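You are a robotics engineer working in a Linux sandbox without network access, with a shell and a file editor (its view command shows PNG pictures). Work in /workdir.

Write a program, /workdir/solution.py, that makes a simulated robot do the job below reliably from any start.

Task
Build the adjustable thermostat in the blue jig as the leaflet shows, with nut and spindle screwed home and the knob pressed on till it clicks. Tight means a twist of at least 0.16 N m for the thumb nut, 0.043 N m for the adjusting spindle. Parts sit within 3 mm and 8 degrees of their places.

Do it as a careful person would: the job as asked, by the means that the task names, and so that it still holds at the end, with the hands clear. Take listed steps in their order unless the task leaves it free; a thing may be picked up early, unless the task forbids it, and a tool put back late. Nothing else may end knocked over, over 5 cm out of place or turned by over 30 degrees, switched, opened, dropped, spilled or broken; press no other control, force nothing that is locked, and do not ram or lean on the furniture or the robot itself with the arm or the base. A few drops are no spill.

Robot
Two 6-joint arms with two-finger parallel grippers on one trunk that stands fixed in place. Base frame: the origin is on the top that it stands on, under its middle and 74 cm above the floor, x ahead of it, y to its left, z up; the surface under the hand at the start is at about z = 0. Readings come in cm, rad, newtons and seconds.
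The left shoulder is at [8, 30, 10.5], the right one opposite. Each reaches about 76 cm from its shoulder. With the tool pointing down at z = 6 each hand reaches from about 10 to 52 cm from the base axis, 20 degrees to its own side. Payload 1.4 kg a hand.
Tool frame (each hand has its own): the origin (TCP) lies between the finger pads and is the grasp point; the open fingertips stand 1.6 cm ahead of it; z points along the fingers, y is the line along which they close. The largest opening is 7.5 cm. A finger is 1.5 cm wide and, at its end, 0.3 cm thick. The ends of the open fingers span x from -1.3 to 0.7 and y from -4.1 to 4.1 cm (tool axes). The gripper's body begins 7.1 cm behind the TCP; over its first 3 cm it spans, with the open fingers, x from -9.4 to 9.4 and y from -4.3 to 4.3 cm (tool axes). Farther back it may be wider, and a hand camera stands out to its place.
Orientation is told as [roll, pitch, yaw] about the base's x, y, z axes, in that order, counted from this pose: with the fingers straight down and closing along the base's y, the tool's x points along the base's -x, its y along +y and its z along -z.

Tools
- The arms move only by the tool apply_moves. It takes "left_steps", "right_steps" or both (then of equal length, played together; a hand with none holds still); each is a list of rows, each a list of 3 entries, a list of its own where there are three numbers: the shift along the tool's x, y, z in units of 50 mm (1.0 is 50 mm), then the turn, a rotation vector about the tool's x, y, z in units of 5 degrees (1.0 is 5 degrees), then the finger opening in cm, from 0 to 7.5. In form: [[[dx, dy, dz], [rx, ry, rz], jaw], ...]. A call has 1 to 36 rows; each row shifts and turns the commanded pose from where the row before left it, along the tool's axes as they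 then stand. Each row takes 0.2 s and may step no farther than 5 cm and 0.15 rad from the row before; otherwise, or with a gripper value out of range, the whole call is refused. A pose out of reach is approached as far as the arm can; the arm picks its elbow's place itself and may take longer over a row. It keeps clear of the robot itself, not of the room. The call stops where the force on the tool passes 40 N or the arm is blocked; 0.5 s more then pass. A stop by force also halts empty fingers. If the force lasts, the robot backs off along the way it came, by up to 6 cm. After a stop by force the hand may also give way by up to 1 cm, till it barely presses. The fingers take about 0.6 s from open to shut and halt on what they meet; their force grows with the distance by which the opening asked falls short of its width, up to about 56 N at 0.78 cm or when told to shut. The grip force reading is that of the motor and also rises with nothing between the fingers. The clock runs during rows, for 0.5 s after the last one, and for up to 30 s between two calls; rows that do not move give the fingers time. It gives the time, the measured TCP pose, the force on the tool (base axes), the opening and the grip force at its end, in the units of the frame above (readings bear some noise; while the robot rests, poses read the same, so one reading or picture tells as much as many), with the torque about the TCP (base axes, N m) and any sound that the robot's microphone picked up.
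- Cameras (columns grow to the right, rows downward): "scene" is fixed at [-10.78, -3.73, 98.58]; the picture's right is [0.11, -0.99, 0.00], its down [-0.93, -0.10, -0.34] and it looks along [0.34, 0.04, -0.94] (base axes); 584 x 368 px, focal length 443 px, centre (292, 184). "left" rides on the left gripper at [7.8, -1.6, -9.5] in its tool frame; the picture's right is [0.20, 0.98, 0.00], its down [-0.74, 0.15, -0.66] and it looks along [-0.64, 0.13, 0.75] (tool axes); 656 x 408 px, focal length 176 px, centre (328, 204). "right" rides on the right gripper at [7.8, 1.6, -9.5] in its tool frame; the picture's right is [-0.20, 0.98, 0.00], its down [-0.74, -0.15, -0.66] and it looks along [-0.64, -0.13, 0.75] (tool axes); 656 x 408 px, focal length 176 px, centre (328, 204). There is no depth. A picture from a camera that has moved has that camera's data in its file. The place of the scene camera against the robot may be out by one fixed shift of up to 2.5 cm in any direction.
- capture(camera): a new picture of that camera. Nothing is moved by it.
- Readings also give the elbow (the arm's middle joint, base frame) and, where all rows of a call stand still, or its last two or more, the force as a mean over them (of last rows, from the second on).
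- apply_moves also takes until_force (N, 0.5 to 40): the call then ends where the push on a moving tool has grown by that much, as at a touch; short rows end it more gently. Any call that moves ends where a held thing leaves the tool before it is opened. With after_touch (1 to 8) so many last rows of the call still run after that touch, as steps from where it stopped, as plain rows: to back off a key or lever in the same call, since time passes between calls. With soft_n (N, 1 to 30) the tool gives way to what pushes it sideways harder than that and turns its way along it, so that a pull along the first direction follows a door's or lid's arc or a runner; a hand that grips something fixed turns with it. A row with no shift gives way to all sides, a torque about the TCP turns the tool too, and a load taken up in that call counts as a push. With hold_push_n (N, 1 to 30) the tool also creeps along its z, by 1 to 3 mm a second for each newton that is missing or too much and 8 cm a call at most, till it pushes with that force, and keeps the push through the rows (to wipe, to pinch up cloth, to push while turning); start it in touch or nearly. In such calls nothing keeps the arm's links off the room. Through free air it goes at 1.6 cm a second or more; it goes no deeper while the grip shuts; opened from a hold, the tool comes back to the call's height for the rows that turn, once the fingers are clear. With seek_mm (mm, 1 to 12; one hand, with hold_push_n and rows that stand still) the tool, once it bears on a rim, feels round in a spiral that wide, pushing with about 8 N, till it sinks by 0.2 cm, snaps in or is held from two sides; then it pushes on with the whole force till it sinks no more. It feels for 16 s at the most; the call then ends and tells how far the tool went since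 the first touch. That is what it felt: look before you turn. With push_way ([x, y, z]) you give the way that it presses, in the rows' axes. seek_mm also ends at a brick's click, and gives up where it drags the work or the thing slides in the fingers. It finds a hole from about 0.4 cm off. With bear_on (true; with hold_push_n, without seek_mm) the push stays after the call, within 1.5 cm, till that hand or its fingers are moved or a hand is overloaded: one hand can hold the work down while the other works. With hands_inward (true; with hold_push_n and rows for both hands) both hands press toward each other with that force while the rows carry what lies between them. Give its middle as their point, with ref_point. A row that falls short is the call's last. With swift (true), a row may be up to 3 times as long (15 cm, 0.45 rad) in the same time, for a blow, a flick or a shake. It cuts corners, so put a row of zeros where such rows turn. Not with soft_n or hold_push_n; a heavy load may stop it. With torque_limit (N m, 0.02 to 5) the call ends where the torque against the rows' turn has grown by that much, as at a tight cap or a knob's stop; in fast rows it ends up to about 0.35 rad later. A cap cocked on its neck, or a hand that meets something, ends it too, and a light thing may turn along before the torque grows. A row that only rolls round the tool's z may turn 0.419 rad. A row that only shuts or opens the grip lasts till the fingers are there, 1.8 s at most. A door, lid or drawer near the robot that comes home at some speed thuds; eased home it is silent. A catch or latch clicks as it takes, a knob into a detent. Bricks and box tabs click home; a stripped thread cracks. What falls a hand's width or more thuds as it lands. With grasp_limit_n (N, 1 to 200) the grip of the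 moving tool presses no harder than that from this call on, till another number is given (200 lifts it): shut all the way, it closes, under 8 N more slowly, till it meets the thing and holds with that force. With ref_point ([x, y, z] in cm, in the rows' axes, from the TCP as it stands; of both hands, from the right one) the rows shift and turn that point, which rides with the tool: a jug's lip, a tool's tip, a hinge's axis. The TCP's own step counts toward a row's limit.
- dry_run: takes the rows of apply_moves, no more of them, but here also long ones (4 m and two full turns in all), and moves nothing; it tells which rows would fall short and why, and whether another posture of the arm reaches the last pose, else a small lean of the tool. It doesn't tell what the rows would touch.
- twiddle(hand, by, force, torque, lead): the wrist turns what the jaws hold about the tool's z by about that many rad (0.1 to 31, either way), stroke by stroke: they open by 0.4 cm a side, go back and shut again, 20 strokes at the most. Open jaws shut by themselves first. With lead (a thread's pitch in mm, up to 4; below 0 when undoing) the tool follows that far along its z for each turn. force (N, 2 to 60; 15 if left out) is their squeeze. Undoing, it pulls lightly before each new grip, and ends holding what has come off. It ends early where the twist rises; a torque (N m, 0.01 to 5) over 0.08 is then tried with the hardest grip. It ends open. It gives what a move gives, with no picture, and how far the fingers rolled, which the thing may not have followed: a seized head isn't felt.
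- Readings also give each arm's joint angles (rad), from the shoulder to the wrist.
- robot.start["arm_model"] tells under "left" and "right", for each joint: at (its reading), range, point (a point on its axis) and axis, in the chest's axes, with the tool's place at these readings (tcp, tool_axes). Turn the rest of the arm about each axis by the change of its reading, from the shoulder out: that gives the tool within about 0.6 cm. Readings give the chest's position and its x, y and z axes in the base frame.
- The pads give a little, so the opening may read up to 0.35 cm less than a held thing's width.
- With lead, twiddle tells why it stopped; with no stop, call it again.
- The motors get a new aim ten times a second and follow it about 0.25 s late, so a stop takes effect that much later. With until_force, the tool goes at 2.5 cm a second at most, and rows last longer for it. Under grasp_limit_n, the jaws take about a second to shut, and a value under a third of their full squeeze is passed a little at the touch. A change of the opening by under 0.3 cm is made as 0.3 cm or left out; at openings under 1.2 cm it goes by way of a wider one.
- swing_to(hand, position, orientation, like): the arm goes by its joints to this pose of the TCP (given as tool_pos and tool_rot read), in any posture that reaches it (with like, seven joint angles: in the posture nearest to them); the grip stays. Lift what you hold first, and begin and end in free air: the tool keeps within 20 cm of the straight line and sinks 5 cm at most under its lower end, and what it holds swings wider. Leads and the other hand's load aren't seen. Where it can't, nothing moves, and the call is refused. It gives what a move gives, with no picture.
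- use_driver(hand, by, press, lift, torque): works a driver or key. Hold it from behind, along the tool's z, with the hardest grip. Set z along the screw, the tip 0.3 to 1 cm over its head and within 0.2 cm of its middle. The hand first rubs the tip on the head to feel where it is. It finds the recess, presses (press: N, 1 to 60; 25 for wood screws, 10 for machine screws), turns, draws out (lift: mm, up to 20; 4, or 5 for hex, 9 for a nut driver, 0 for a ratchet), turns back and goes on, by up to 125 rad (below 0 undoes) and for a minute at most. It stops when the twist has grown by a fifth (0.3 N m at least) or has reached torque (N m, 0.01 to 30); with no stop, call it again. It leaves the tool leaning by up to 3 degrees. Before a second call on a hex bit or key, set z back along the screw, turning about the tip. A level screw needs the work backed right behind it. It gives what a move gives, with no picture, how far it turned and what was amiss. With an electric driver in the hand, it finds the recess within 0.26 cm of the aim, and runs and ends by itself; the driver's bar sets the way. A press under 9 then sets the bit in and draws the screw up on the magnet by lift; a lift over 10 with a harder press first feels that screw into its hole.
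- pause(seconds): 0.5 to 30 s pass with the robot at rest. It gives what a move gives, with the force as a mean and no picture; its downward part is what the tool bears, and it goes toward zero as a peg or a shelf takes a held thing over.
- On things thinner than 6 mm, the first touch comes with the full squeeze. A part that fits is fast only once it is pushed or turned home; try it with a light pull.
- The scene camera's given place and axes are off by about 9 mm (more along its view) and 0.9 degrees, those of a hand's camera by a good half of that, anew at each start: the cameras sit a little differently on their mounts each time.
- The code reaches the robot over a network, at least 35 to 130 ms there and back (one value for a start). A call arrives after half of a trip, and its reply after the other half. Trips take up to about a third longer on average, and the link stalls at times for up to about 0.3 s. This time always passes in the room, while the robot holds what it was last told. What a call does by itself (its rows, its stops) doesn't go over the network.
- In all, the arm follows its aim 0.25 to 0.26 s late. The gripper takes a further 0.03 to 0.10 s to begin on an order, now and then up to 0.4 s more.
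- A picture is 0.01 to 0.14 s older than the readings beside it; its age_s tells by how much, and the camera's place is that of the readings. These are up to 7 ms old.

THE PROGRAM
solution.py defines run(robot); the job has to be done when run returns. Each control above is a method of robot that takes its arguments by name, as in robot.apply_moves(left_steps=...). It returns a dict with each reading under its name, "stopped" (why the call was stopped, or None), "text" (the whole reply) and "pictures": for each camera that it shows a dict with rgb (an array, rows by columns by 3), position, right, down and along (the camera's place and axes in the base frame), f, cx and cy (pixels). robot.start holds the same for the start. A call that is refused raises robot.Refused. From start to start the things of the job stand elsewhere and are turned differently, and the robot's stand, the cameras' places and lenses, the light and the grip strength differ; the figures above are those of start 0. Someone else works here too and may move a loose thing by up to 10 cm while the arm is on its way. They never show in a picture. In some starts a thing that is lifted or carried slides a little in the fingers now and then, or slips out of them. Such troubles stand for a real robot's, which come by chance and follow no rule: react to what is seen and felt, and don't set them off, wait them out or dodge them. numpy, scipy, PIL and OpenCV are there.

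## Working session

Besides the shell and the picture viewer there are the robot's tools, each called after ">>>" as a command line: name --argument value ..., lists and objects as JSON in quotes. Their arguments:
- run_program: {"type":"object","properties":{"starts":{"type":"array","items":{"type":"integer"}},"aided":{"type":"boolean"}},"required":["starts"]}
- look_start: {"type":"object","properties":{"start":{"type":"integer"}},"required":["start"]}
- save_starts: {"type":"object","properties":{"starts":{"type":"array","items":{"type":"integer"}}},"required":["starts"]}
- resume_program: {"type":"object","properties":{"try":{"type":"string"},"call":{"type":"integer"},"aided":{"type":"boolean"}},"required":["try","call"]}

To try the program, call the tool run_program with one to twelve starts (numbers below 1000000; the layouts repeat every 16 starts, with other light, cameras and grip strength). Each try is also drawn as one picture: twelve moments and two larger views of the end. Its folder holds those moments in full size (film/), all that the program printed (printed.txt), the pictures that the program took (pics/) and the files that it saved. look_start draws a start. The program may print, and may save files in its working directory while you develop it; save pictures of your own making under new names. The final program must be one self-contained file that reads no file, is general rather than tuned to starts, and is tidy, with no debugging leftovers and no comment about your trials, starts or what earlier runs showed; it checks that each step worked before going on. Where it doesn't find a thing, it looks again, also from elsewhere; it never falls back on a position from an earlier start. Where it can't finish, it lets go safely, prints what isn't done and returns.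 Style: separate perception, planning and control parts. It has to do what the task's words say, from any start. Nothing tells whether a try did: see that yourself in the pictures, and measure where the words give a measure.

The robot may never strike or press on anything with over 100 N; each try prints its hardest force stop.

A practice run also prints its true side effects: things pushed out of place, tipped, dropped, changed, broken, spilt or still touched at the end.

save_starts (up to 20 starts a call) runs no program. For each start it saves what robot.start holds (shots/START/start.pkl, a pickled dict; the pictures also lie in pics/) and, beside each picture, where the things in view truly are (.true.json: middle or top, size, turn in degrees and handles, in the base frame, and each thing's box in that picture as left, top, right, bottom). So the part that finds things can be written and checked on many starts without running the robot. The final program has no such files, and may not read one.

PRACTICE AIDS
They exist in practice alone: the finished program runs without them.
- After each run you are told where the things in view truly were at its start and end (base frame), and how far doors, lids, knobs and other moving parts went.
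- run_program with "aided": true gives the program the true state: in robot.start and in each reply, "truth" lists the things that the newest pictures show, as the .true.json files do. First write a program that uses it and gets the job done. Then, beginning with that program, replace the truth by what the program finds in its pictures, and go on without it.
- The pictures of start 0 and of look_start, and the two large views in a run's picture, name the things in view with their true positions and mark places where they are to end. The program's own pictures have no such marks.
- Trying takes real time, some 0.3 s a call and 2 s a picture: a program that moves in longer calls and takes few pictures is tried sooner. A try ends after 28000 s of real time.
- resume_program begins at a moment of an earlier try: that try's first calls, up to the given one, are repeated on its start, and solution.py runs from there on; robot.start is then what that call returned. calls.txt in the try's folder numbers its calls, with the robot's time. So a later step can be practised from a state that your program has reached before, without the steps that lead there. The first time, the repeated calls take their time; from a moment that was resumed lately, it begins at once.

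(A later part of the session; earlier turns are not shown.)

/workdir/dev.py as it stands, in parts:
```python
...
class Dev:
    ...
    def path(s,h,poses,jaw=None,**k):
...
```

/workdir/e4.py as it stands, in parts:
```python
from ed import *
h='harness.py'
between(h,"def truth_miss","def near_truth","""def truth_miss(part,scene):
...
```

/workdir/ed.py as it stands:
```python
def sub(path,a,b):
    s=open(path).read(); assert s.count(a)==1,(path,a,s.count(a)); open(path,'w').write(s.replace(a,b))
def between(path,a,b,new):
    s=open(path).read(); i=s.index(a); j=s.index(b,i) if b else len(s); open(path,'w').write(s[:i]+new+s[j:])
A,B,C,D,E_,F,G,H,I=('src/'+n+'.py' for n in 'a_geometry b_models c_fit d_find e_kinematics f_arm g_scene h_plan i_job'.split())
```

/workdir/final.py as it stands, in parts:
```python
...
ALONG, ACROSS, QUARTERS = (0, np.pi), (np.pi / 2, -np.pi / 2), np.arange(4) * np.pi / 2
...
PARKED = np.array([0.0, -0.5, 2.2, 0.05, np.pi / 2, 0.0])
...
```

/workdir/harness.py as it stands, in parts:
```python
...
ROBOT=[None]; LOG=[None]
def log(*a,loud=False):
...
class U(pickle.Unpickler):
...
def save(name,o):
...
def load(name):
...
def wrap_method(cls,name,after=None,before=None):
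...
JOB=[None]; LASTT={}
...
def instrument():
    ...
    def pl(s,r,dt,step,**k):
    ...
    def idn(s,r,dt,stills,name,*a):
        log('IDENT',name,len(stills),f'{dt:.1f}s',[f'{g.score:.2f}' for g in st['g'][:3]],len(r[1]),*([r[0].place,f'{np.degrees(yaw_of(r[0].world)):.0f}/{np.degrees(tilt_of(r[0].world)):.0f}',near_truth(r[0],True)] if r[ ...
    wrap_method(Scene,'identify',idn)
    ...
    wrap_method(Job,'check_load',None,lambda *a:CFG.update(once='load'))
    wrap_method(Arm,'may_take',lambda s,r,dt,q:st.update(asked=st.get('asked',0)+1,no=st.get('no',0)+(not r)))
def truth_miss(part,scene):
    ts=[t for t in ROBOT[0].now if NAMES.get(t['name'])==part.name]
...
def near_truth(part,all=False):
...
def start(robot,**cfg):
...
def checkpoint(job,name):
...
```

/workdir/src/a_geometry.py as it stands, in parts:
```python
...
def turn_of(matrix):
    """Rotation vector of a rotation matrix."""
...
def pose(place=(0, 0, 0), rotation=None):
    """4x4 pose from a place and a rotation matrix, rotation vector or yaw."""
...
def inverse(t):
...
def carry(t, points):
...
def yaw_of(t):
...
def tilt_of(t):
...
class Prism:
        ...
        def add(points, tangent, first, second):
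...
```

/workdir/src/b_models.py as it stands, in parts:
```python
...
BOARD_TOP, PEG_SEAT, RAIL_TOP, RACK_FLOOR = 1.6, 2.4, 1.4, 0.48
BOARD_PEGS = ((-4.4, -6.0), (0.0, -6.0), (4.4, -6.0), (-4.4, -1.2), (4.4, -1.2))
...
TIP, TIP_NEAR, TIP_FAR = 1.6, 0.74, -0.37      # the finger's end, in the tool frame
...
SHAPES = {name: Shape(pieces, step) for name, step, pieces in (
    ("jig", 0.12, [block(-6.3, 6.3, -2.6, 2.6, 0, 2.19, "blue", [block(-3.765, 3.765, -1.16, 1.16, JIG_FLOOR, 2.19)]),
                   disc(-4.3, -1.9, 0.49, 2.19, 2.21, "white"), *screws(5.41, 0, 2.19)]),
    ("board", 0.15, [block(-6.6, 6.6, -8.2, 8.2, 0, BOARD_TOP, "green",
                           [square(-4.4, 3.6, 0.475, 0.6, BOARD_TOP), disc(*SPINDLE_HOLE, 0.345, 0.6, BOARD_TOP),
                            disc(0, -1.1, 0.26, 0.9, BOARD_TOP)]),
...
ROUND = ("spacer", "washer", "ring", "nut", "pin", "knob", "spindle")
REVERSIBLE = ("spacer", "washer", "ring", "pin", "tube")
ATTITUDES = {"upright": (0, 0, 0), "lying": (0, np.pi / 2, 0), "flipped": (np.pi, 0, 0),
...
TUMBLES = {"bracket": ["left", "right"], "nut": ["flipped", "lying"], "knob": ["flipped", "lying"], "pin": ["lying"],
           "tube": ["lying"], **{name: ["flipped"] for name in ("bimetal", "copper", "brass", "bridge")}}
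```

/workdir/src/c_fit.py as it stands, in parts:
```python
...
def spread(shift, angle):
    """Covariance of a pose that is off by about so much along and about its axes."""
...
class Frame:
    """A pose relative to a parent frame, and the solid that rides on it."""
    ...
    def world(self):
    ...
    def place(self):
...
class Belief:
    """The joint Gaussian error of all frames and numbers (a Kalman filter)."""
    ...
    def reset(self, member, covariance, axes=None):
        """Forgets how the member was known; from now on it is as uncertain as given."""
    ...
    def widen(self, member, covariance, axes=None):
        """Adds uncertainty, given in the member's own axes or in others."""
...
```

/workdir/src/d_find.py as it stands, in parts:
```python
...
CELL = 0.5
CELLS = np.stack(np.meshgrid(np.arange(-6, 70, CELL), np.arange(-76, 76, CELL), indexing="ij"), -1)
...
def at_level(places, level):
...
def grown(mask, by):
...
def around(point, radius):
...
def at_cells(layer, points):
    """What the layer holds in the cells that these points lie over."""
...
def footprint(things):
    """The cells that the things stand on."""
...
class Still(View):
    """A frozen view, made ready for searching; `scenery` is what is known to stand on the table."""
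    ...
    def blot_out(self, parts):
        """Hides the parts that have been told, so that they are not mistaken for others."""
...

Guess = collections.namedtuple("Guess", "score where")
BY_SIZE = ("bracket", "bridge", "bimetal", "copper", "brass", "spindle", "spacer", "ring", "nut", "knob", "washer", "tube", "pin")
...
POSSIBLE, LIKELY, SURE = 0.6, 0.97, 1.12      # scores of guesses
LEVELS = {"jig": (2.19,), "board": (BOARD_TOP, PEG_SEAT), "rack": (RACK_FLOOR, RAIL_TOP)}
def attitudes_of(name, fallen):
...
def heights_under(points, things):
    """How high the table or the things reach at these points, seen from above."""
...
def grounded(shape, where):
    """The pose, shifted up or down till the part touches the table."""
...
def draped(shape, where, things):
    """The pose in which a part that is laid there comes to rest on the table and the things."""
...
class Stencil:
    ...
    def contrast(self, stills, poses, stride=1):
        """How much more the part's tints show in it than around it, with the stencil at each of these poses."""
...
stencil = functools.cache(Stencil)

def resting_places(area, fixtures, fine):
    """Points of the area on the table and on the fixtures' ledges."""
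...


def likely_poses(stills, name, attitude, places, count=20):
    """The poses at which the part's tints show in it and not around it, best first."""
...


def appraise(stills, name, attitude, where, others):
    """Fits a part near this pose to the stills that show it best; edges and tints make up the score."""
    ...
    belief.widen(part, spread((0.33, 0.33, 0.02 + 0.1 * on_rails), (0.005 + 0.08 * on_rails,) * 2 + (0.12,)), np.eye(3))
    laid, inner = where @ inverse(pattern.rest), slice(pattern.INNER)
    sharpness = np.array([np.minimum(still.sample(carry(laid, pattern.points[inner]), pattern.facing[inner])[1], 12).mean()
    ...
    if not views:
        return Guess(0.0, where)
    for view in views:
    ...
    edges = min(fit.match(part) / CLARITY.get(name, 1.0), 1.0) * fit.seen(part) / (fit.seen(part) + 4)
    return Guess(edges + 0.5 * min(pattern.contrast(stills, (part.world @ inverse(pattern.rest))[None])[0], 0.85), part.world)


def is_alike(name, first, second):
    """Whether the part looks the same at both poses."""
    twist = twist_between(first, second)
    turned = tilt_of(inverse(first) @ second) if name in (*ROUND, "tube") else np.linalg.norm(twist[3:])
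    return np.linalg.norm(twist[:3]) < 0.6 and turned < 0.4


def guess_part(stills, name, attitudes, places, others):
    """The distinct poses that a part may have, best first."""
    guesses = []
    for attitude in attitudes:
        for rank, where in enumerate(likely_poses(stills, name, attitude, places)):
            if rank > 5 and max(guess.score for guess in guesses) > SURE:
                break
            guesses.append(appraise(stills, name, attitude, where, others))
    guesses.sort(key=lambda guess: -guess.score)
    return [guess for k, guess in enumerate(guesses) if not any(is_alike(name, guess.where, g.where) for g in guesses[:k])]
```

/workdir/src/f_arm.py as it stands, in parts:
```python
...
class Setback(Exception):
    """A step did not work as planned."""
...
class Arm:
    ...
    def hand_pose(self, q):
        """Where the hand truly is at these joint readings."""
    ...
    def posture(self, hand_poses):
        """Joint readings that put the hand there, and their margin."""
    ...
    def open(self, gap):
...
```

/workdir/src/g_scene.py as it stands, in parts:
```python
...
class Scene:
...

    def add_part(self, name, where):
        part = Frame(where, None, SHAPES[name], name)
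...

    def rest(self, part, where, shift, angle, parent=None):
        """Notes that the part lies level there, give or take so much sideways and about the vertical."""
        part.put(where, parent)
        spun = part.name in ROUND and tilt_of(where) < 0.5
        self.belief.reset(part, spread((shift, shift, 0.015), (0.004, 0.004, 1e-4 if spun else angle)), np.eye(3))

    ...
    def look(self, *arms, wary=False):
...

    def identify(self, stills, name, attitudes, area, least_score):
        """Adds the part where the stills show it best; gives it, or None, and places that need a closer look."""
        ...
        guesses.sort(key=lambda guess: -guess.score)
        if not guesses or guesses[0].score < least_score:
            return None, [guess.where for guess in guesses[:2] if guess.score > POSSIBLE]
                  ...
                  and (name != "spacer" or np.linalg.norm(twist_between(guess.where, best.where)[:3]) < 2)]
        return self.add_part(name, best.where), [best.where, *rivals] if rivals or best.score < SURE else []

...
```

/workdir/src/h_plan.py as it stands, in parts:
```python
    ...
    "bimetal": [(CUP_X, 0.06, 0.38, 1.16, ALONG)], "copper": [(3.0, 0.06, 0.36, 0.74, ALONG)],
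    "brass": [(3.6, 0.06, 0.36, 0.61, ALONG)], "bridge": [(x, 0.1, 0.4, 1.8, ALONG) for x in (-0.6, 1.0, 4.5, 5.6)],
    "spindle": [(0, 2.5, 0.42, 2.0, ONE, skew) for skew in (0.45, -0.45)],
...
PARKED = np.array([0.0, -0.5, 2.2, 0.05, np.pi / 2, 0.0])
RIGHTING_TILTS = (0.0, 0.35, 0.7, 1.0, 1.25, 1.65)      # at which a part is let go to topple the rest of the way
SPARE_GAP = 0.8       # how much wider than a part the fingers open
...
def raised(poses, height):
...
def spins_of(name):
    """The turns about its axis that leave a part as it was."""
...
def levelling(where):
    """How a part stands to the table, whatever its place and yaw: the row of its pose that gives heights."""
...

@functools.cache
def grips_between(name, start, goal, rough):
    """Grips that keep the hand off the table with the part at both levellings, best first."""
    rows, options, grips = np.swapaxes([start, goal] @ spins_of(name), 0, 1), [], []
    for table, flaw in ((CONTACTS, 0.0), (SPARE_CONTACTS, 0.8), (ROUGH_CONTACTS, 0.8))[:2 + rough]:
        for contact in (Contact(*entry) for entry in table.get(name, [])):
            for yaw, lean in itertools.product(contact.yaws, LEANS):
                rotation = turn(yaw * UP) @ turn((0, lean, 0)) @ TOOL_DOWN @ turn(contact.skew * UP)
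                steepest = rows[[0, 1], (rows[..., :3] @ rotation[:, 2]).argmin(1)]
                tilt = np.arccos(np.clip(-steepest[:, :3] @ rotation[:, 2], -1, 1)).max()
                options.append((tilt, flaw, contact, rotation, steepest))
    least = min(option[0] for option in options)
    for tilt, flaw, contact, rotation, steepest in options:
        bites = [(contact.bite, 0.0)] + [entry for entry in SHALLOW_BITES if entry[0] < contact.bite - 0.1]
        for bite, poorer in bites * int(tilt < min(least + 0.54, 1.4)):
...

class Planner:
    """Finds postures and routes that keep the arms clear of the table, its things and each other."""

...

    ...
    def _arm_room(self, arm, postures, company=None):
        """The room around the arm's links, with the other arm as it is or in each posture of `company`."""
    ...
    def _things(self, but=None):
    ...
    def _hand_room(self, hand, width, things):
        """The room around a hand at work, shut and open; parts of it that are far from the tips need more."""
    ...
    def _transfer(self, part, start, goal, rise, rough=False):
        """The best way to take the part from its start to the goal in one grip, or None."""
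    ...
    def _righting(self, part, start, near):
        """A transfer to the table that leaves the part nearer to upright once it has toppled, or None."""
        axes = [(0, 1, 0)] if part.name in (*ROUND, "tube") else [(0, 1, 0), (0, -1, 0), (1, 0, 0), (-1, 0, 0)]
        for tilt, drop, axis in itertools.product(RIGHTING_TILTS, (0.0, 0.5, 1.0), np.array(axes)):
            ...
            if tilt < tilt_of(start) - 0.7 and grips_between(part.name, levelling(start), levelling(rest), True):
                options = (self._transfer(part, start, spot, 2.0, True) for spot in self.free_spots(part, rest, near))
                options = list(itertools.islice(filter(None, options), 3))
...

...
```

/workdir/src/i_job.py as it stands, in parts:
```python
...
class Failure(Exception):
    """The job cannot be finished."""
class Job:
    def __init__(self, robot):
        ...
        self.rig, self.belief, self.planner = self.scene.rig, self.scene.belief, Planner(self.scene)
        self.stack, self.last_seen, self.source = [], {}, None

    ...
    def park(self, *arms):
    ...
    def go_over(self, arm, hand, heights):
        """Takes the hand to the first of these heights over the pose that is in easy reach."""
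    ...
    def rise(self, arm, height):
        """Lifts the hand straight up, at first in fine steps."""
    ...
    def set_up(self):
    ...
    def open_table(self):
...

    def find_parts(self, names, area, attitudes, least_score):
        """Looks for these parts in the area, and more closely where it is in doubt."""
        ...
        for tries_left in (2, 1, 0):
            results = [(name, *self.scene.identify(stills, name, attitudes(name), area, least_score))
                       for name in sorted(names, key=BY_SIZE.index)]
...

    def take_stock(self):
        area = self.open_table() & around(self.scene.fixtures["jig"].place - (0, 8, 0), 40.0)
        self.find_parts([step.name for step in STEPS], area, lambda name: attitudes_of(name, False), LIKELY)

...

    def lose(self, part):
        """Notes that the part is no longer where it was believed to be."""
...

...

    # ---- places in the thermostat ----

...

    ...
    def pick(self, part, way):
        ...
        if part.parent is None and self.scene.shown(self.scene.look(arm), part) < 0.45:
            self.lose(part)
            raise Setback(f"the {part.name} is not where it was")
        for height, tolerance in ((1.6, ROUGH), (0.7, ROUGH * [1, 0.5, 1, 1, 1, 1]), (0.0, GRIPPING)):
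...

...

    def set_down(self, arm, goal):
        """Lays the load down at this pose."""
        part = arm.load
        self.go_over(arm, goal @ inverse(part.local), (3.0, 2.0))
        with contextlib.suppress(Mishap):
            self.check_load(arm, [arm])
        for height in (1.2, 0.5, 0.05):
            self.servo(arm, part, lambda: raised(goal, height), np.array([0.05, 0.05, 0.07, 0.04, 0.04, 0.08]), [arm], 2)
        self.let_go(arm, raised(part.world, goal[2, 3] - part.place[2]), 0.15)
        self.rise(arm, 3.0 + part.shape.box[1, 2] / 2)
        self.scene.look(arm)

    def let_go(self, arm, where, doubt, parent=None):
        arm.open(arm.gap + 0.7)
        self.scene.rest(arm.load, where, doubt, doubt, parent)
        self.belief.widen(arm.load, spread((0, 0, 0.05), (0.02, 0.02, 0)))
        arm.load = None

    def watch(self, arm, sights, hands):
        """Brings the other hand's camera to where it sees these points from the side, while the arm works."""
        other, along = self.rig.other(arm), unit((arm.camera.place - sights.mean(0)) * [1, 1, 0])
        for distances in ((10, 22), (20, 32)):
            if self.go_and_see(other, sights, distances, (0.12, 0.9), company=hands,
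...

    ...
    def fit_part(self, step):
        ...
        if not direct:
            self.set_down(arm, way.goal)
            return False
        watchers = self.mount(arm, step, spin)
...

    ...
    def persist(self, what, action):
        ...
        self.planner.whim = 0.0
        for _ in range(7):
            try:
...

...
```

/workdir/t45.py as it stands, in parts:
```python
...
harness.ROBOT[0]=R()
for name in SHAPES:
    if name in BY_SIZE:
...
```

```bash
cd /workdir && cat > e_tmp.py <<'E'
from ed import *
sub(H,'''class Planner:''','''@functools.cache
def releases_for(name):
    """Tilted poses on and just over the table, and the tilt that the part surely topples to from each."""
    shape, releases = SHAPES[name], []
    axes = [(0, 1, 0)] if name in (*ROUND, "tube") else [(0, 1, 0), (0, -1, 0), (1, 0, 0), (-1, 0, 0)]
    for tilt, axis in itertools.product(RIGHTING_TILTS, np.array(axes)):
        end = pose(rotation=(tilt + 0.1) * axis)
        for _ in range(4):
            end = draped(shape, end, [])
        releases += [(raised(grounded(shape, pose(rotation=tilt * axis)), drop), tilt_of(end)) for drop in (0.0, 0.5, 1.0)]
    return releases


class Planner:''')
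between(H,'''        axes = [(0, 1, 0)] if part.name in''','''                options = (self._transfer''','''        for rest, end_tilt in releases_for(part.name):
            if end_tilt < tilt_of(start) - 0.7 and grips_between(part.name, levelling(start), levelling(rest), True):
''')
sub(H,'(0.0, 0.35, 0.7, 1.0, 1.25, 1.65)','(0.0, 0.15, 0.35, 0.7, 1.15, 1.3, 1.65, 1.85)')
sub(H,'''"brass": [(3.6, 0.06, 0.36, 0.61, ALONG)], "bridge": [(x''','''"brass": [(3.6, 0.06, 0.36, 0.61, ALONG), (3.1, -0.25, 0.1, 0.4, ALONG)],
    "bridge": [(x''')
E
python3 e_tmp.py; sed -i 's/^for name in SHAPES:/for name in SHAPES if 0 else []:/' t45.py; cat > t48.py <<'E'
from t45 import *
for name in TUMBLES: print(name,[(int(np.degrees(tilt_of(r))),int(np.degrees(e))) for r,e in releases_for(name)[::3] if e<tilt_of(r)+.2])
job=load('runs/029_start7/ck_9.pkl')[0]; pl=job.planner
p=job.loose('spindle'); b=job.scene.fixtures['board']; print(b.world,job.scene.fixtures['jig'].place,p.place,p.middle)
for a in job.rig.arms: a.q=PARKED.copy(); a.hand.local=a.hand_pose(a.q)
print(at_cells(job.scene.to_strangers,p.middle+np.array([[x,y,0] for x in(-3,0,3) for y in (-3,0,3)])))
arm=job.rig.arms[1]
for g in grips_between('spindle',levelling(p.world),levelling(stencil('spindle','lying').rest),True)[:60]:
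    hands=p.world@spins_of('spindle')@g.hand; k=hands[:,2,2].argmin(); q,m=arm.posture(hands[k:k+1])
    if m[0]>0: print(f'{g.flaw:.2f}',g.width,hands[k,:3,2],hands[k,:3,0],f'm {m[0]:.2f} room {pl._arm_room(arm,q,[PARKED])[0]:.1f}',[(t.name,round(pl._hand_room(hands[k],g.width,[t]),2)) for t in pl._things(p) if pl._hand_room(hands[k],g.width,[t])<0.1][:3])
E
./py t48.py
```

```text
bracket [(0, 0), (0, 0), (0, 0), (0, 0), (8, 0), (8, 0), (8, 0), (8, 0), (20, 0), (20, 0), (20, 0), (20, 0), (40, 0), (40, 0), (40, 0), (40, 0), (65, 0), (65, 0), (94, 91), (94, 101), (94, 101), (105, 91), (105, 110), (105, 101), (105, 101)]
nut [(0, 0), (8, 0), (20, 0), (40, 0), (65, 0), (94, 90), (105, 89)]
knob [(0, 0), (8, 0), (20, 0), (40, 0), (94, 90)]
pin [(0, 0), (8, 0), (94, 90), (105, 90)]
tube [(0, 0), (8, 0), (94, 90), (105, 90)]
bimetal [(0, 0), (0, 0), (0, 0), (0, 0), (8, 0), (8, 0), (8, 0), (8, 0), (20, 0), (20, 0), (20, 0), (20, 0), (40, 0), (40, 0), (40, 0), (40, 0), (65, 0), (65, 0), (65, 0), (65, 0), (74, 0), (74, 0), (74, 0), (74, 0), (94, 99)]
copper [(0, 0), (0, 0), (0, 0), (0, 0), (8, 0), (8, 0), (8, 0), (8, 0), (20, 0), (20, 0), (20, 0), (20, 0), (40, 0), (40, 0), (40, 0), (40, 0), (65, 0), (65, 0), (65, 0), (65, 0), (74, 0), (74, 0), (74, 0), (74, 0)]
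brass [(0, 2), (0, 2), (0, 2), (0, 2), (8, 2), (8, 2), (8, 2), (8, 2), (20, 2), (20, 2), (20, 2), (20, 2), (40, 2), (40, 2), (40, 2), (40, 2), (65, 2), (65, 2), (65, 2), (65, 2), (74, 2), (74, 2), (74, 2), (74, 2)]
bridge [(0, 0), (0, 0), (0, 0), (0, 0), (8, 0), (8, 0), (8, 0), (8, 0), (20, 0), (20, 0), (20, 0), (20, 0), (40, 0), (40, 0), (40, 0), (40, 0), (65, 0), (65, 0), (65, 0), (65, 0), (74, 0), (74, 0), (105, 116), (105, 116)]
[[  0.01   1.     0.    27.5 ]
 [ -1.     0.01  -0.   -18.97]
 [ -0.    -0.     1.    -0.  ]
 [  0.     0.     0.     1.  ]] [23.31  1.01  0.  ] [ 19.26 -22.43   0.92] [ 17.8  -24.26   0.93]
[13.08 15.88 18.88 12.29 15.29 18.29 11.7  14.7  17.7 ]
0.00 1.8 [-0. -0. -1.] [-0.62 -0.78  0.  ] m 0.28 room -2.0 [('board', np.float64(-0.36))]
0.07 1.8 [-0.06 -0.07 -1.  ] [-0.62 -0.78  0.09] m 0.32 room -1.3 [('board', np.float64(-0.37))]
0.08 1.8 [ 0.05  0.06 -1.  ] [-0.62 -0.78 -0.08] m 0.25 room -2.5 [('board', np.float64(-0.31))]
0.14 1.8 [-0.11 -0.14 -0.98] [-0.61 -0.77  0.18] m 0.37 room -0.8 [('board', np.float64(-0.38))]
0.15 1.8 [ 0.11  0.13 -0.99] [-0.61 -0.77 -0.17] m 0.21 room -2.7 [('board', np.float64(-0.23))]
0.21 1.8 [-0.16 -0.21 -0.96] [-0.6  -0.75  0.26] m 0.41 room -0.6 [('board', np.float64(-0.38))]
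0.22 1.8 [ 0.16  0.2  -0.97] [-0.6  -0.76 -0.25] m 0.18 room -3.1 [('board', np.float64(-0.16))]
0.28 1.8 [-0.22 -0.27 -0.94] [-0.58 -0.73  0.35] m 0.38 room -0.2 [('board', np.float64(-0.54))]
0.29 1.8 [ 0.21  0.26 -0.94] [0.59 0.74 0.34] m 0.03 room -5.0 [('board', np.float64(-0.1))]
0.29 1.8 [ 0.21  0.26 -0.94] [-0.59 -0.74 -0.34] m 0.15 room -3.6 [('board', np.float64(-0.15))]
0.35 1.8 [-0.27 -0.33 -0.9 ] [-0.56 -0.71  0.43] m 0.33 room 0.2 [('board', np.float64(-0.65))]
0.36 1.8 [ 0.26  0.33 -0.91] [0.57 0.71 0.42] m 0.01 room -5.6 [('board', np.float64(-0.1))]
0.36 1.8 [ 0.26  0.33 -0.91] [-0.57 -0.71 -0.42] m 0.12 room -3.9 [('board', np.float64(-0.09))]
0.40 1.8 [-0. -0. -1.] [-0.62 -0.78  0.  ] m 0.29 room -1.9 [('board', np.float64(-0.23))]
0.42 1.8 [-0.31 -0.39 -0.86] [-0.54 -0.68  0.5 ] m 0.28 room 0.8 [('board', np.float64(-0.79))]
0.43 1.8 [ 0.31  0.39 -0.87] [0.54 0.68 0.5 ] m 0.00 room -6.0 [('board', np.float64(-0.1))]
0.43 1.8 [ 0.31  0.39 -0.87] [-0.54 -0.68 -0.5 ] m 0.09 room -4.0 [('board', np.float64(-0.01))]
0.47 1.8 [-0.06 -0.07 -1.  ] [-0.62 -0.78  0.09] m 0.33 room -1.3 [('board', np.float64(-0.32))]
0.48 1.8 [ 0.05  0.06 -1.  ] [-0.62 -0.78 -0.08] m 0.25 room -2.4 [('board', np.float64(-0.15))]
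0.54 1.8 [-0.11 -0.14 -0.98] [-0.61 -0.77  0.18] m 0.37 room -0.8 [('board', np.float64(-0.4))]
0.55 1.8 [ 0.11  0.13 -0.99] [-0.61 -0.77 -0.17] m 0.21 room -2.7 [('board', np.float64(-0.14))]
0.61 1.8 [-0.16 -0.21 -0.96] [-0.6  -0.75  0.26] m 0.42 room -0.6 [('board', np.float64(-0.41))]
0.62 1.8 [ 0.16  0.2  -0.97] [-0.6  -0.76 -0.25] m 0.18 room -3.0 [('board', np.float64(-0.12))]
0.68 1.8 [-0.22 -0.27 -0.94] [-0.58 -0.73  0.35] m 0.37 room -0.2 [('board', np.float64(-0.42))]
0.69 1.8 [ 0.21  0.26 -0.94] [0.59 0.74 0.34] m 0.03 room -5.0 [('board', np.float64(-0.06))]
0.69 1.8 [ 0.21  0.26 -0.94] [-0.59 -0.74 -0.34] m 0.15 room -3.5 [('board', np.float64(-0.05))]
0.75 1.8 [-0.27 -0.33 -0.9 ] [-0.56 -0.71  0.43] m 0.33 room 0.3 [('board', np.float64(-0.5))]
0.76 1.8 [ 0.26  0.33 -0.91] [0.57 0.71 0.42] m 0.01 room -5.6 [('board', np.float64(-0.06))]
0.76 1.8 [ 0.26  0.33 -0.91] [-0.57 -0.71 -0.42] m 0.12 room -3.8 [('board', np.float64(0.03))]
0.80 1.8 [-0. -0. -1.] [-0.62 -0.78  0.  ] m 0.29 room -1.9 [('board', np.float64(-0.14))]
0.80 2.0 [-0. -0. -1.] [-0.9  -0.43  0.  ] m 0.29 room -4.3 [('board', np.float64(-0.21))]
0.80 2.0 [-0. -0. -1.] [ 0.22  0.98 -0.  ] m 0.09 room -1.8 [('board', np.float64(-0.23))]
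0.80 2.0 [-0. -0. -1.] [-0.22 -0.98  0.  ] m 0.26 room 1.8 [('board', np.float64(-0.38))]
0.82 1.8 [-0.31 -0.39 -0.86] [-0.54 -0.68  0.5 ] m 0.28 room 0.8 [('board', np.float64(-0.65))]
0.83 1.8 [ 0.31  0.39 -0.87] [0.54 0.68 0.5 ] m 0.00 room -6.1 [('board', np.float64(-0.05))]
0.83 1.8 [ 0.31  0.39 -0.87] [-0.54 -0.68 -0.5 ] m 0.10 room -3.9 [('board', np.float64(0.05))]
0.87 1.8 [-0.06 -0.07 -1.  ] [-0.62 -0.78  0.09] m 0.33 room -1.2 [('board', np.float64(-0.19))]
```

```bash
cd /workdir && cat > e_tmp.py <<'E'
from ed import *
sub(D,'''Guess = collections.namedtuple("Guess", "score where")''','''Guess = collections.namedtuple("Guess", "score where level")      # level: it lies squarely on the table or a ledge''')
between(D,'def resting_places','def likely_poses','''def resting_places(area, fixtures, shape, props):
    """Points of the area on the table, on the fixtures' ledges, and wherever the props may hold a part up."""
    shifts = CELL * np.array([(0, 0), (0.5, 0), (0, 0.5), (0.5, 0.5)][:4 if shape.radius < 2 else 1])
    layers = [(area & ~footprint(fixtures), 0.0)]
    for fixture in fixtures:
        for level in LEVELS[fixture.name]:
            ledge = footprint([fixture])
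            if level == PEG_SEAT:
                pegs = carry(fixture.world, at_level(np.array(BOARD_PEGS), 0.0))[:, :2]
                ledge &= np.linalg.norm(CELLS[:, :, None] - pegs, axis=-1).min(-1) < 1.4
            layers.append((area & ledge, level))
    heights = heights_under(at_level(CELLS, 0.0).reshape(-1, 3), props).reshape(area.shape)
    for level in np.arange(0.8, heights.max(), 0.8):
        layers.append((area & (heights < level + 0.4) & grown(heights > level - 0.4, shape.radius), level))
    return np.vstack([at_level(CELLS[mask] + shift, level) for mask, level in layers for shift in shifts])


''')
between(D,'def appraise','    laid, inner =','''def appraise(stills, name, attitude, where, others, level):
    """Fits a part near this pose to the stills that show it best; edges and tints make up the score."""
    belief, pattern = Belief(), stencil(name, attitude)
    on_rails = abs(carry(where, carry(inverse(pattern.rest), np.zeros(3)))[2] - RAIL_TOP) < 0.01
    sink, lean = (0.25, 0.12) if not level else (0.12, 0.085) if on_rails else (0.02, 0.005)
    part = belief.reset(Frame(where, None, SHAPES[name], name), spread(0.0, 0.0))
    belief.widen(part, spread((0.33, 0.33, sink), (lean, lean, 0.12)), np.eye(3))
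''')
sub(D,'return Guess(0.0, where)','return Guess(0.0, where, level)')
sub(D,'''    return Guess(edges + 0.5 * min(pattern.contrast(stills, (part.world @ inverse(pattern.rest))[None])[0], 0.85), part.world)
''','''    tints = min(pattern.contrast(stills, (part.world @ inverse(pattern.rest))[None])[0], 0.85)
    return Guess(edges + 0.5 * tints, part.world, level)
''')
between(D,'def is_alike',None,'''def is_alike(name, first, second):
    """Whether the part looks the same at both poses."""
    step, middle = inverse(first) @ second, SHAPES[name].middle
    turned = tilt_of(step) if name in (*ROUND, "tube") else np.linalg.norm(turn_of(step[:3, :3]))
    return np.linalg.norm(carry(step, middle) - middle) < 0.6 and (turned < 0.4 or turned > 2.7 and name in REVERSIBLE)


def guess_part(stills, name, places, others, props):
    """The distinct poses that a part may have, best first; if there are props, it has fallen among them."""
    guesses, shape = [], SHAPES[name]
    for attitude in attitudes_of(name, bool(props)):
        for rank, where in enumerate(likely_poses(stills, name, attitude, places)):
            if rank > 5 and max(guess.score for guess in guesses) > SURE:
                break
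            lodged = draped(shape, where, props) if props else where
            level = np.abs((lodged - where)[2] @ np.c_[shape.box, [1, 1]].T).max() < 0.15
            guesses += [appraise(stills, name, attitude, start, others, level) for start in (where, lodged)[:2 - level]]
    guesses.sort(key=lambda guess: -guess.score)
    return [guess for k, guess in enumerate(guesses) if not any(is_alike(name, guess.where, g.where) for g in guesses[:k])]
''')
between(G,'    def add_part','    def rest(','''    def add_part(self, name, where, level=True):
        part = Frame(where, None, SHAPES[name], name)
        self.parts.append(part)
        self.rest(part, where, 0.2, 0.07)
        if not level:
            self.belief.widen(part, spread((0, 0, 0.15), (0.06, 0.06, 0)), np.eye(3))
        elif name in PLATES:
            self.belief.widen(part, spread((0, 0, 0.03), (0.02, 0.02, 0)))
        return part

''')
sub(G,"tilt_of(where) < 0.5","abs(where[2, 2]) > 0.98")
between(G,'    def identify','        if not guesses or','''    def identify(self, stills, name, area, least_score, fallen):
        """Adds the part where the stills show it best; gives it, or None, and places that need a closer look."""
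        for still in stills:
            still.blot_out(self.parts)
        props = self.things if fallen else []
        places = resting_places(area, list(self.fixtures.values()), SHAPES[name], props)
        guesses = [guess._replace(score=guess.score - 0.1 * at_cells(self.strangers, guess.where[:3, 3]))
                   for guess in guess_part(stills, name, places, self.things + self.leaflets, props)]
        guesses.sort(key=lambda guess: -guess.score)
''')
sub(G,"self.add_part(name, best.where),","self.add_part(name, best.where, best.level),")
sub(B,'''REVERSIBLE =''','''PLATES = ("bimetal", "copper", "brass", "bridge")
REVERSIBLE =''')
sub(B,'''for name in ("bimetal", "copper", "brass", "bridge")}}''','''for name in PLATES}}''')
sub(I,"def find_parts(self, names, area, attitudes, least_score):","def find_parts(self, names, area, least_score, fallen=False):")
sub(I,"identify(stills, name, attitudes(name), area, least_score))","identify(stills, name, area, least_score, fallen))")
sub(I,"area, lambda name: attitudes_of(name, False), LIKELY)","area, LIKELY)")
between(I,'    def lose(','    # ---- places in','''    def lose(self, part, fallen=True):
        """Notes that the part is no longer where it was believed to be, and whether it may have fallen over."""
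        self.scene.parts.remove(part)
        self.last_seen[part.name] = part.middle
        if fallen:
            self.fallen.add(part.name)

    def search(self, name, radius, least_score):
        """Looks for a part that has gone astray around the place where it was last."""
        count, middle = len(self.scene.parts), self.last_seen.get(name, self.foot[:3, 3])
        self.find_parts([name], self.open_table() & around(middle, radius), least_score, name in self.fallen)
        return self.scene.parts[-1] if len(self.scene.parts) > count else None

    def locate(self, name):
        """The loose part of this name, searched for farther and farther if need be."""
        for radius, least_score in ((13.0, LIKELY + 0.1), (100.0, LIKELY), (20.0, LIKELY - 0.1)):
            if radius == 20.0:
                self.fallen.add(name)
            part = self.loose(name) or self.search(name, radius, least_score)
            if part:
                return part
        raise Failure(f"the {name} is nowhere to be seen")

''')
sub(I,"self.stack, self.last_seen, self.source = [], {}, None","self.stack, self.last_seen, self.fallen, self.source = [], {}, set(), None")
sub(I,'''            self.lose(part)
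            raise Setback(f"the {part.name} is not where it was")''','''            self.lose(part, fallen=False)
            raise Setback(f"the {part.name} is not where it was")''')
sub(I,'''            self.set_down(arm, way.goal)
            return False''','''            self.set_down(arm, way.goal)
            return False''')
between(I,'    def set_down','    def watch(','''    def set_down(self, arm, goal):
        """Lays the load down at this pose, from which it may topple."""
        part = arm.load
        self.go_over(arm, goal @ inverse(part.local), (3.0, 2.0))
        with contextlib.suppress(Mishap):
            self.check_load(arm, [arm])
        for height in (1.2, 0.5, 0.05):
            self.servo(arm, part, lambda: raised(goal, height), np.array([0.05, 0.05, 0.07, 0.04, 0.04, 0.08]), [arm], 2)
        topples = not is_alike(part.name, goal, draped(part.shape, goal, [t for t in self.scene.things if t is not part]))
        self.let_go(arm, raised(part.world, goal[2, 3] - part.place[2]), 0.15, spare=2.5 if topples else 0.7)
        if topples:
            self.lose(part)
        self.rise(arm, 3.0 + part.shape.box[1, 2] / 2)
        self.scene.look(arm)

    def let_go(self, arm, where, doubt, parent=None, spare=0.7):
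        arm.open(arm.gap + spare)
        self.scene.rest(arm.load, where, doubt, doubt, parent)
        self.belief.widen(arm.load, spread((0, 0, 0.05), (0.02, 0.02, 0)))
        arm.load = None

''')
sub(I,"for _ in range(7):","for _ in range(9):")
sub('harness.py',"""    wrap_method(Arm,'may_take'""","""    def al(arm,hand):
        r=al0(arm,hand); q=arm.posture(hand)[0]
        if JOB[0]: print(f'{JOB[0].planner._arm_room(arm,q[None],[PARKED])[0]:.2f}',int(r),*q.round(3),file=open('allowed.txt','a'))
        return r
    al0=Planner._is_allowed; Planner._is_allowed=staticmethod(al)
    wrap_method(Arm,'may_take'""")
sub('harness.py',"""        log('IDENT',name,""","""        if a[2]: keep_stills(f'fallen_{ROBOT[0].calls}_{name}.pkl',s,stills,name,a[0],r[0])
        log('IDENT',name,""")
sub('harness.py',"def truth_miss(","""def keep_stills(path,s,stills,name,area,part):
    out=[]
    for x in stills:
        x=copy.copy(x); x.__dict__.pop('tints'); x.__dict__.pop('untold'); out.append(x)
    save(path,(s,out,ROBOT[0].truth,name,area,part))
def truth_miss(""")
E
python3 e_tmp.py; cat > sol_drop.py <<'E'
import sys; sys.path.insert(0,'/workdir')
from harness import *
def drop(job,name,rng):
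    part=job.locate(name); pl=job.planner; job.park(*job.rig.arms); pl.stances={}; way=None
    for k in range(60):
        tilt=rng.choice([0.3,1.2,1.6,1.8,1.9])*(1-k/70); a=rng.choice(QUARTERS) if name=='bracket' else rng.choice([-1,1])*np.pi/2
        share=rng.uniform(.3,1); at=(share*job.foot[:3,3]+(1-share)*part.place+rng.normal(0,3,3))*[1,1,0]
        goal=raised(grounded(part.shape,pose(at,rng.uniform(-3,3))@pose(rotation=tilt*np.array([np.cos(a),np.sin(a),0]))),rng.uniform(3.5,7))
        way=pl._transfer(part,part.world,goal,1.0,True)
        if way and way.merit>-1.5: break
    if not way: log('NOWAY',name); return
    log('DROPPING',name,f'tilt {np.degrees(tilt):.0f}',goal[:3,3],way.merit,way.arm.side,carry(way.hold,[0,0,TIP]),(part.world@way.hold)[:3,2],way.width)
    job.pick(part,way); job.go_over(way.arm,way.goal@inverse(part.local),(0.0,)); way.arm.open(way.arm.gap+2.5)
    job.lose(part); way.arm.load=None; job.rise(way.arm,3.0)
    found=job.search(name,13.0,LIKELY)
    log('DROPPED',name,near_truth(found or part,True),'found',found and (found.middle.round(1),int(np.degrees(yaw_of(found.world))),int(np.degrees(tilt_of(found.world)))))
def run(robot):
    robot=start(robot); job=Job(robot); JOB[0]=job; rng=np.random.default_rng(int(1e4*abs(robot.start['left_tool_rot'][0]+robot.start['right_tool_pos'][2])))
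    job.set_up(); job.take_stock()
    for name in ('spindle','bridge','nut','bimetal','knob','pin','copper','tube','brass','bracket','washer','spacer','ring'):
        try: drop(job,name,rng)
        except Exception: log('FAILED',name,traceback.format_exc()[-400:]); job.free_hands()
        checkpoint(job,name)
    job.withdraw()
E
cat > t49.py <<'E'
from t45 import *
s,stills,truth=load('runs/029_start3/stills.pkl')
scenery=[*s.fixtures.values(),*s.leaflets]
stills=[Still(x,scenery) for x in stills]; job=Job.__new__(Job); job.scene=s; job.rig=s.rig
for p in list(s.parts):
    s.parts.remove(p)
    for fallen in (False,True):
        t=time.time(); r,d=s.identify(stills,p.name,job.open_table()&around(p.middle,13),LIKELY,fallen)
        print(p.name,fallen,f'{time.time()-t:.1f}s',len(d),r and ((r.middle-p.middle).round(2),int(np.degrees(tilt_of(r.world)))),end=' | ')
        if r: s.parts.remove(r)
    s.parts.append(p); print()
E
./py t49.py
```

```text
bridge False 1.3s 0 (array([-0.,  0.,  0.]), 6) | bridge True 3.5s 2 (array([ 0.05,  0.04, -0.49]), 172) | 
bimetal False 1.0s 0 (array([-0., -0., -0.]), 0) | bimetal True 3.7s 2 (array([-0.02, -0.02,  0.01]), 0) | 
copper False 0.6s 0 (array([ 0.,  0., -0.]), 2) | copper True 2.1s 2 (array([-0.02,  0.04,  0.11]), 2) | 
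brass False 0.7s 0 (array([0., 0., 0.]), 3) | brass True 1.8s 2 (array([ 0.06, -0.08, -0.17]), 5) | 
spindle False 0.8s 0 (array([ 0.  ,  0.01, -0.  ]), 90) | spindle True 1.0s 0 (array([ 0.  ,  0.01, -0.  ]), 90) | 
spacer False 0.8s 0 (array([0.05, 0.03, 0.  ]), 0) | spacer True 1.4s 0 (array([0.05, 0.03, 0.  ]), 0) | 
spacer False 0.9s 0 (array([-0.04,  0.01, -0.  ]), 0) | spacer True 2.0s 0 (array([-0.04, -0.03, -0.01]), 1) | 
nut False 0.6s 0 (array([0.02, 0.03, 0.  ]), 0) | nut True 2.1s 2 (array([-0.03,  0.01,  0.02]), 179) | 
knob False 0.5s 0 (array([-0.02, -0.04,  0.  ]), 0) | knob True 2.0s 2 (array([ 0.03, -0.05, -0.02]), 179) | 
washer False 0.8s 0 (array([-0.01,  0.  ,  0.  ]), 0) | washer True 1.4s 0 (array([ 0.01, -0.02,  0.04]), 2) | 
pin False 0.4s 0 (array([0., 0., 0.]), 0) | pin True 2.9s 0 (array([0., 0., 0.]), 0) | 
bracket False 6.0s 1 (array([0., 0., 0.]), 0) | bracket True 21.1s 1 (array([ 0.01, -0.  ,  0.  ]), 0) | 
spacer False 1.0s 0 (array([ 0.  , -0.01, -0.  ]), 0) | spacer True 0.9s 0 (array([0., 0., 0.]), 0) | 
ring False 0.7s 0 (array([0., 0., 0.]), 0) | ring True 1.4s 0 (array([ 0.13, -0.08, -0.1 ]), 0) | 
tube False 0.7s 0 (array([0., 0., 0.]), 0) | tube True 3.0s 0 (array([0., 0., 0.]), 0) | 
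```

```bash
cd /workdir && ls && wc -l src/*.py
```

```text
__pycache__
am.py
am_left.pkl
am_right.pkl
ba.pkl
ba.py
ba0.py
ba1.py
bav.py
build.py
cams0.pkl
dev.py
e1.py
e2.py
e3.py
e4.py
e5.py
e_tmp.py
ed.py
fb.pkl
fb.py
final.py
fing.pkl
fingH.pkl
harness.py
mont.py
old
pics
pm.py
py
runs
shots
sol_drop.py
sol_full.py
sol_noscrew.py
solution.py
src
start0
t1.py
t10.py
t11.py
t12.py
t13.py
t14.py
t15.py
t16.py
t17.py
t18.py
t19.py
t2.py
t20.py
t21.py
t22.py
t23.py
t24.py
t25.py
t26.py
t27.py
t28.py
t3.py
t30.py
t31.py
t32.py
t33.pkl
t33.py
t34.py
t35.py
t4.py
t40.py
t41.py
t42.py
t43.py
t44.py
t45.py
t46.py
t47.py
t48.py
t49.py
t5.py
t6.py
t7.py
t8.py
t9.pkl
t9.py
v
vw.py
   301 src/a_geometry.py
    96 src/b_models.py
   429 src/c_fit.py
   330 src/d_find.py
    78 src/e_kinematics.py
   289 src/f_arm.py
   182 src/g_scene.py
   357 src/h_plan.py
   560 src/i_job.py
  2622 total
```

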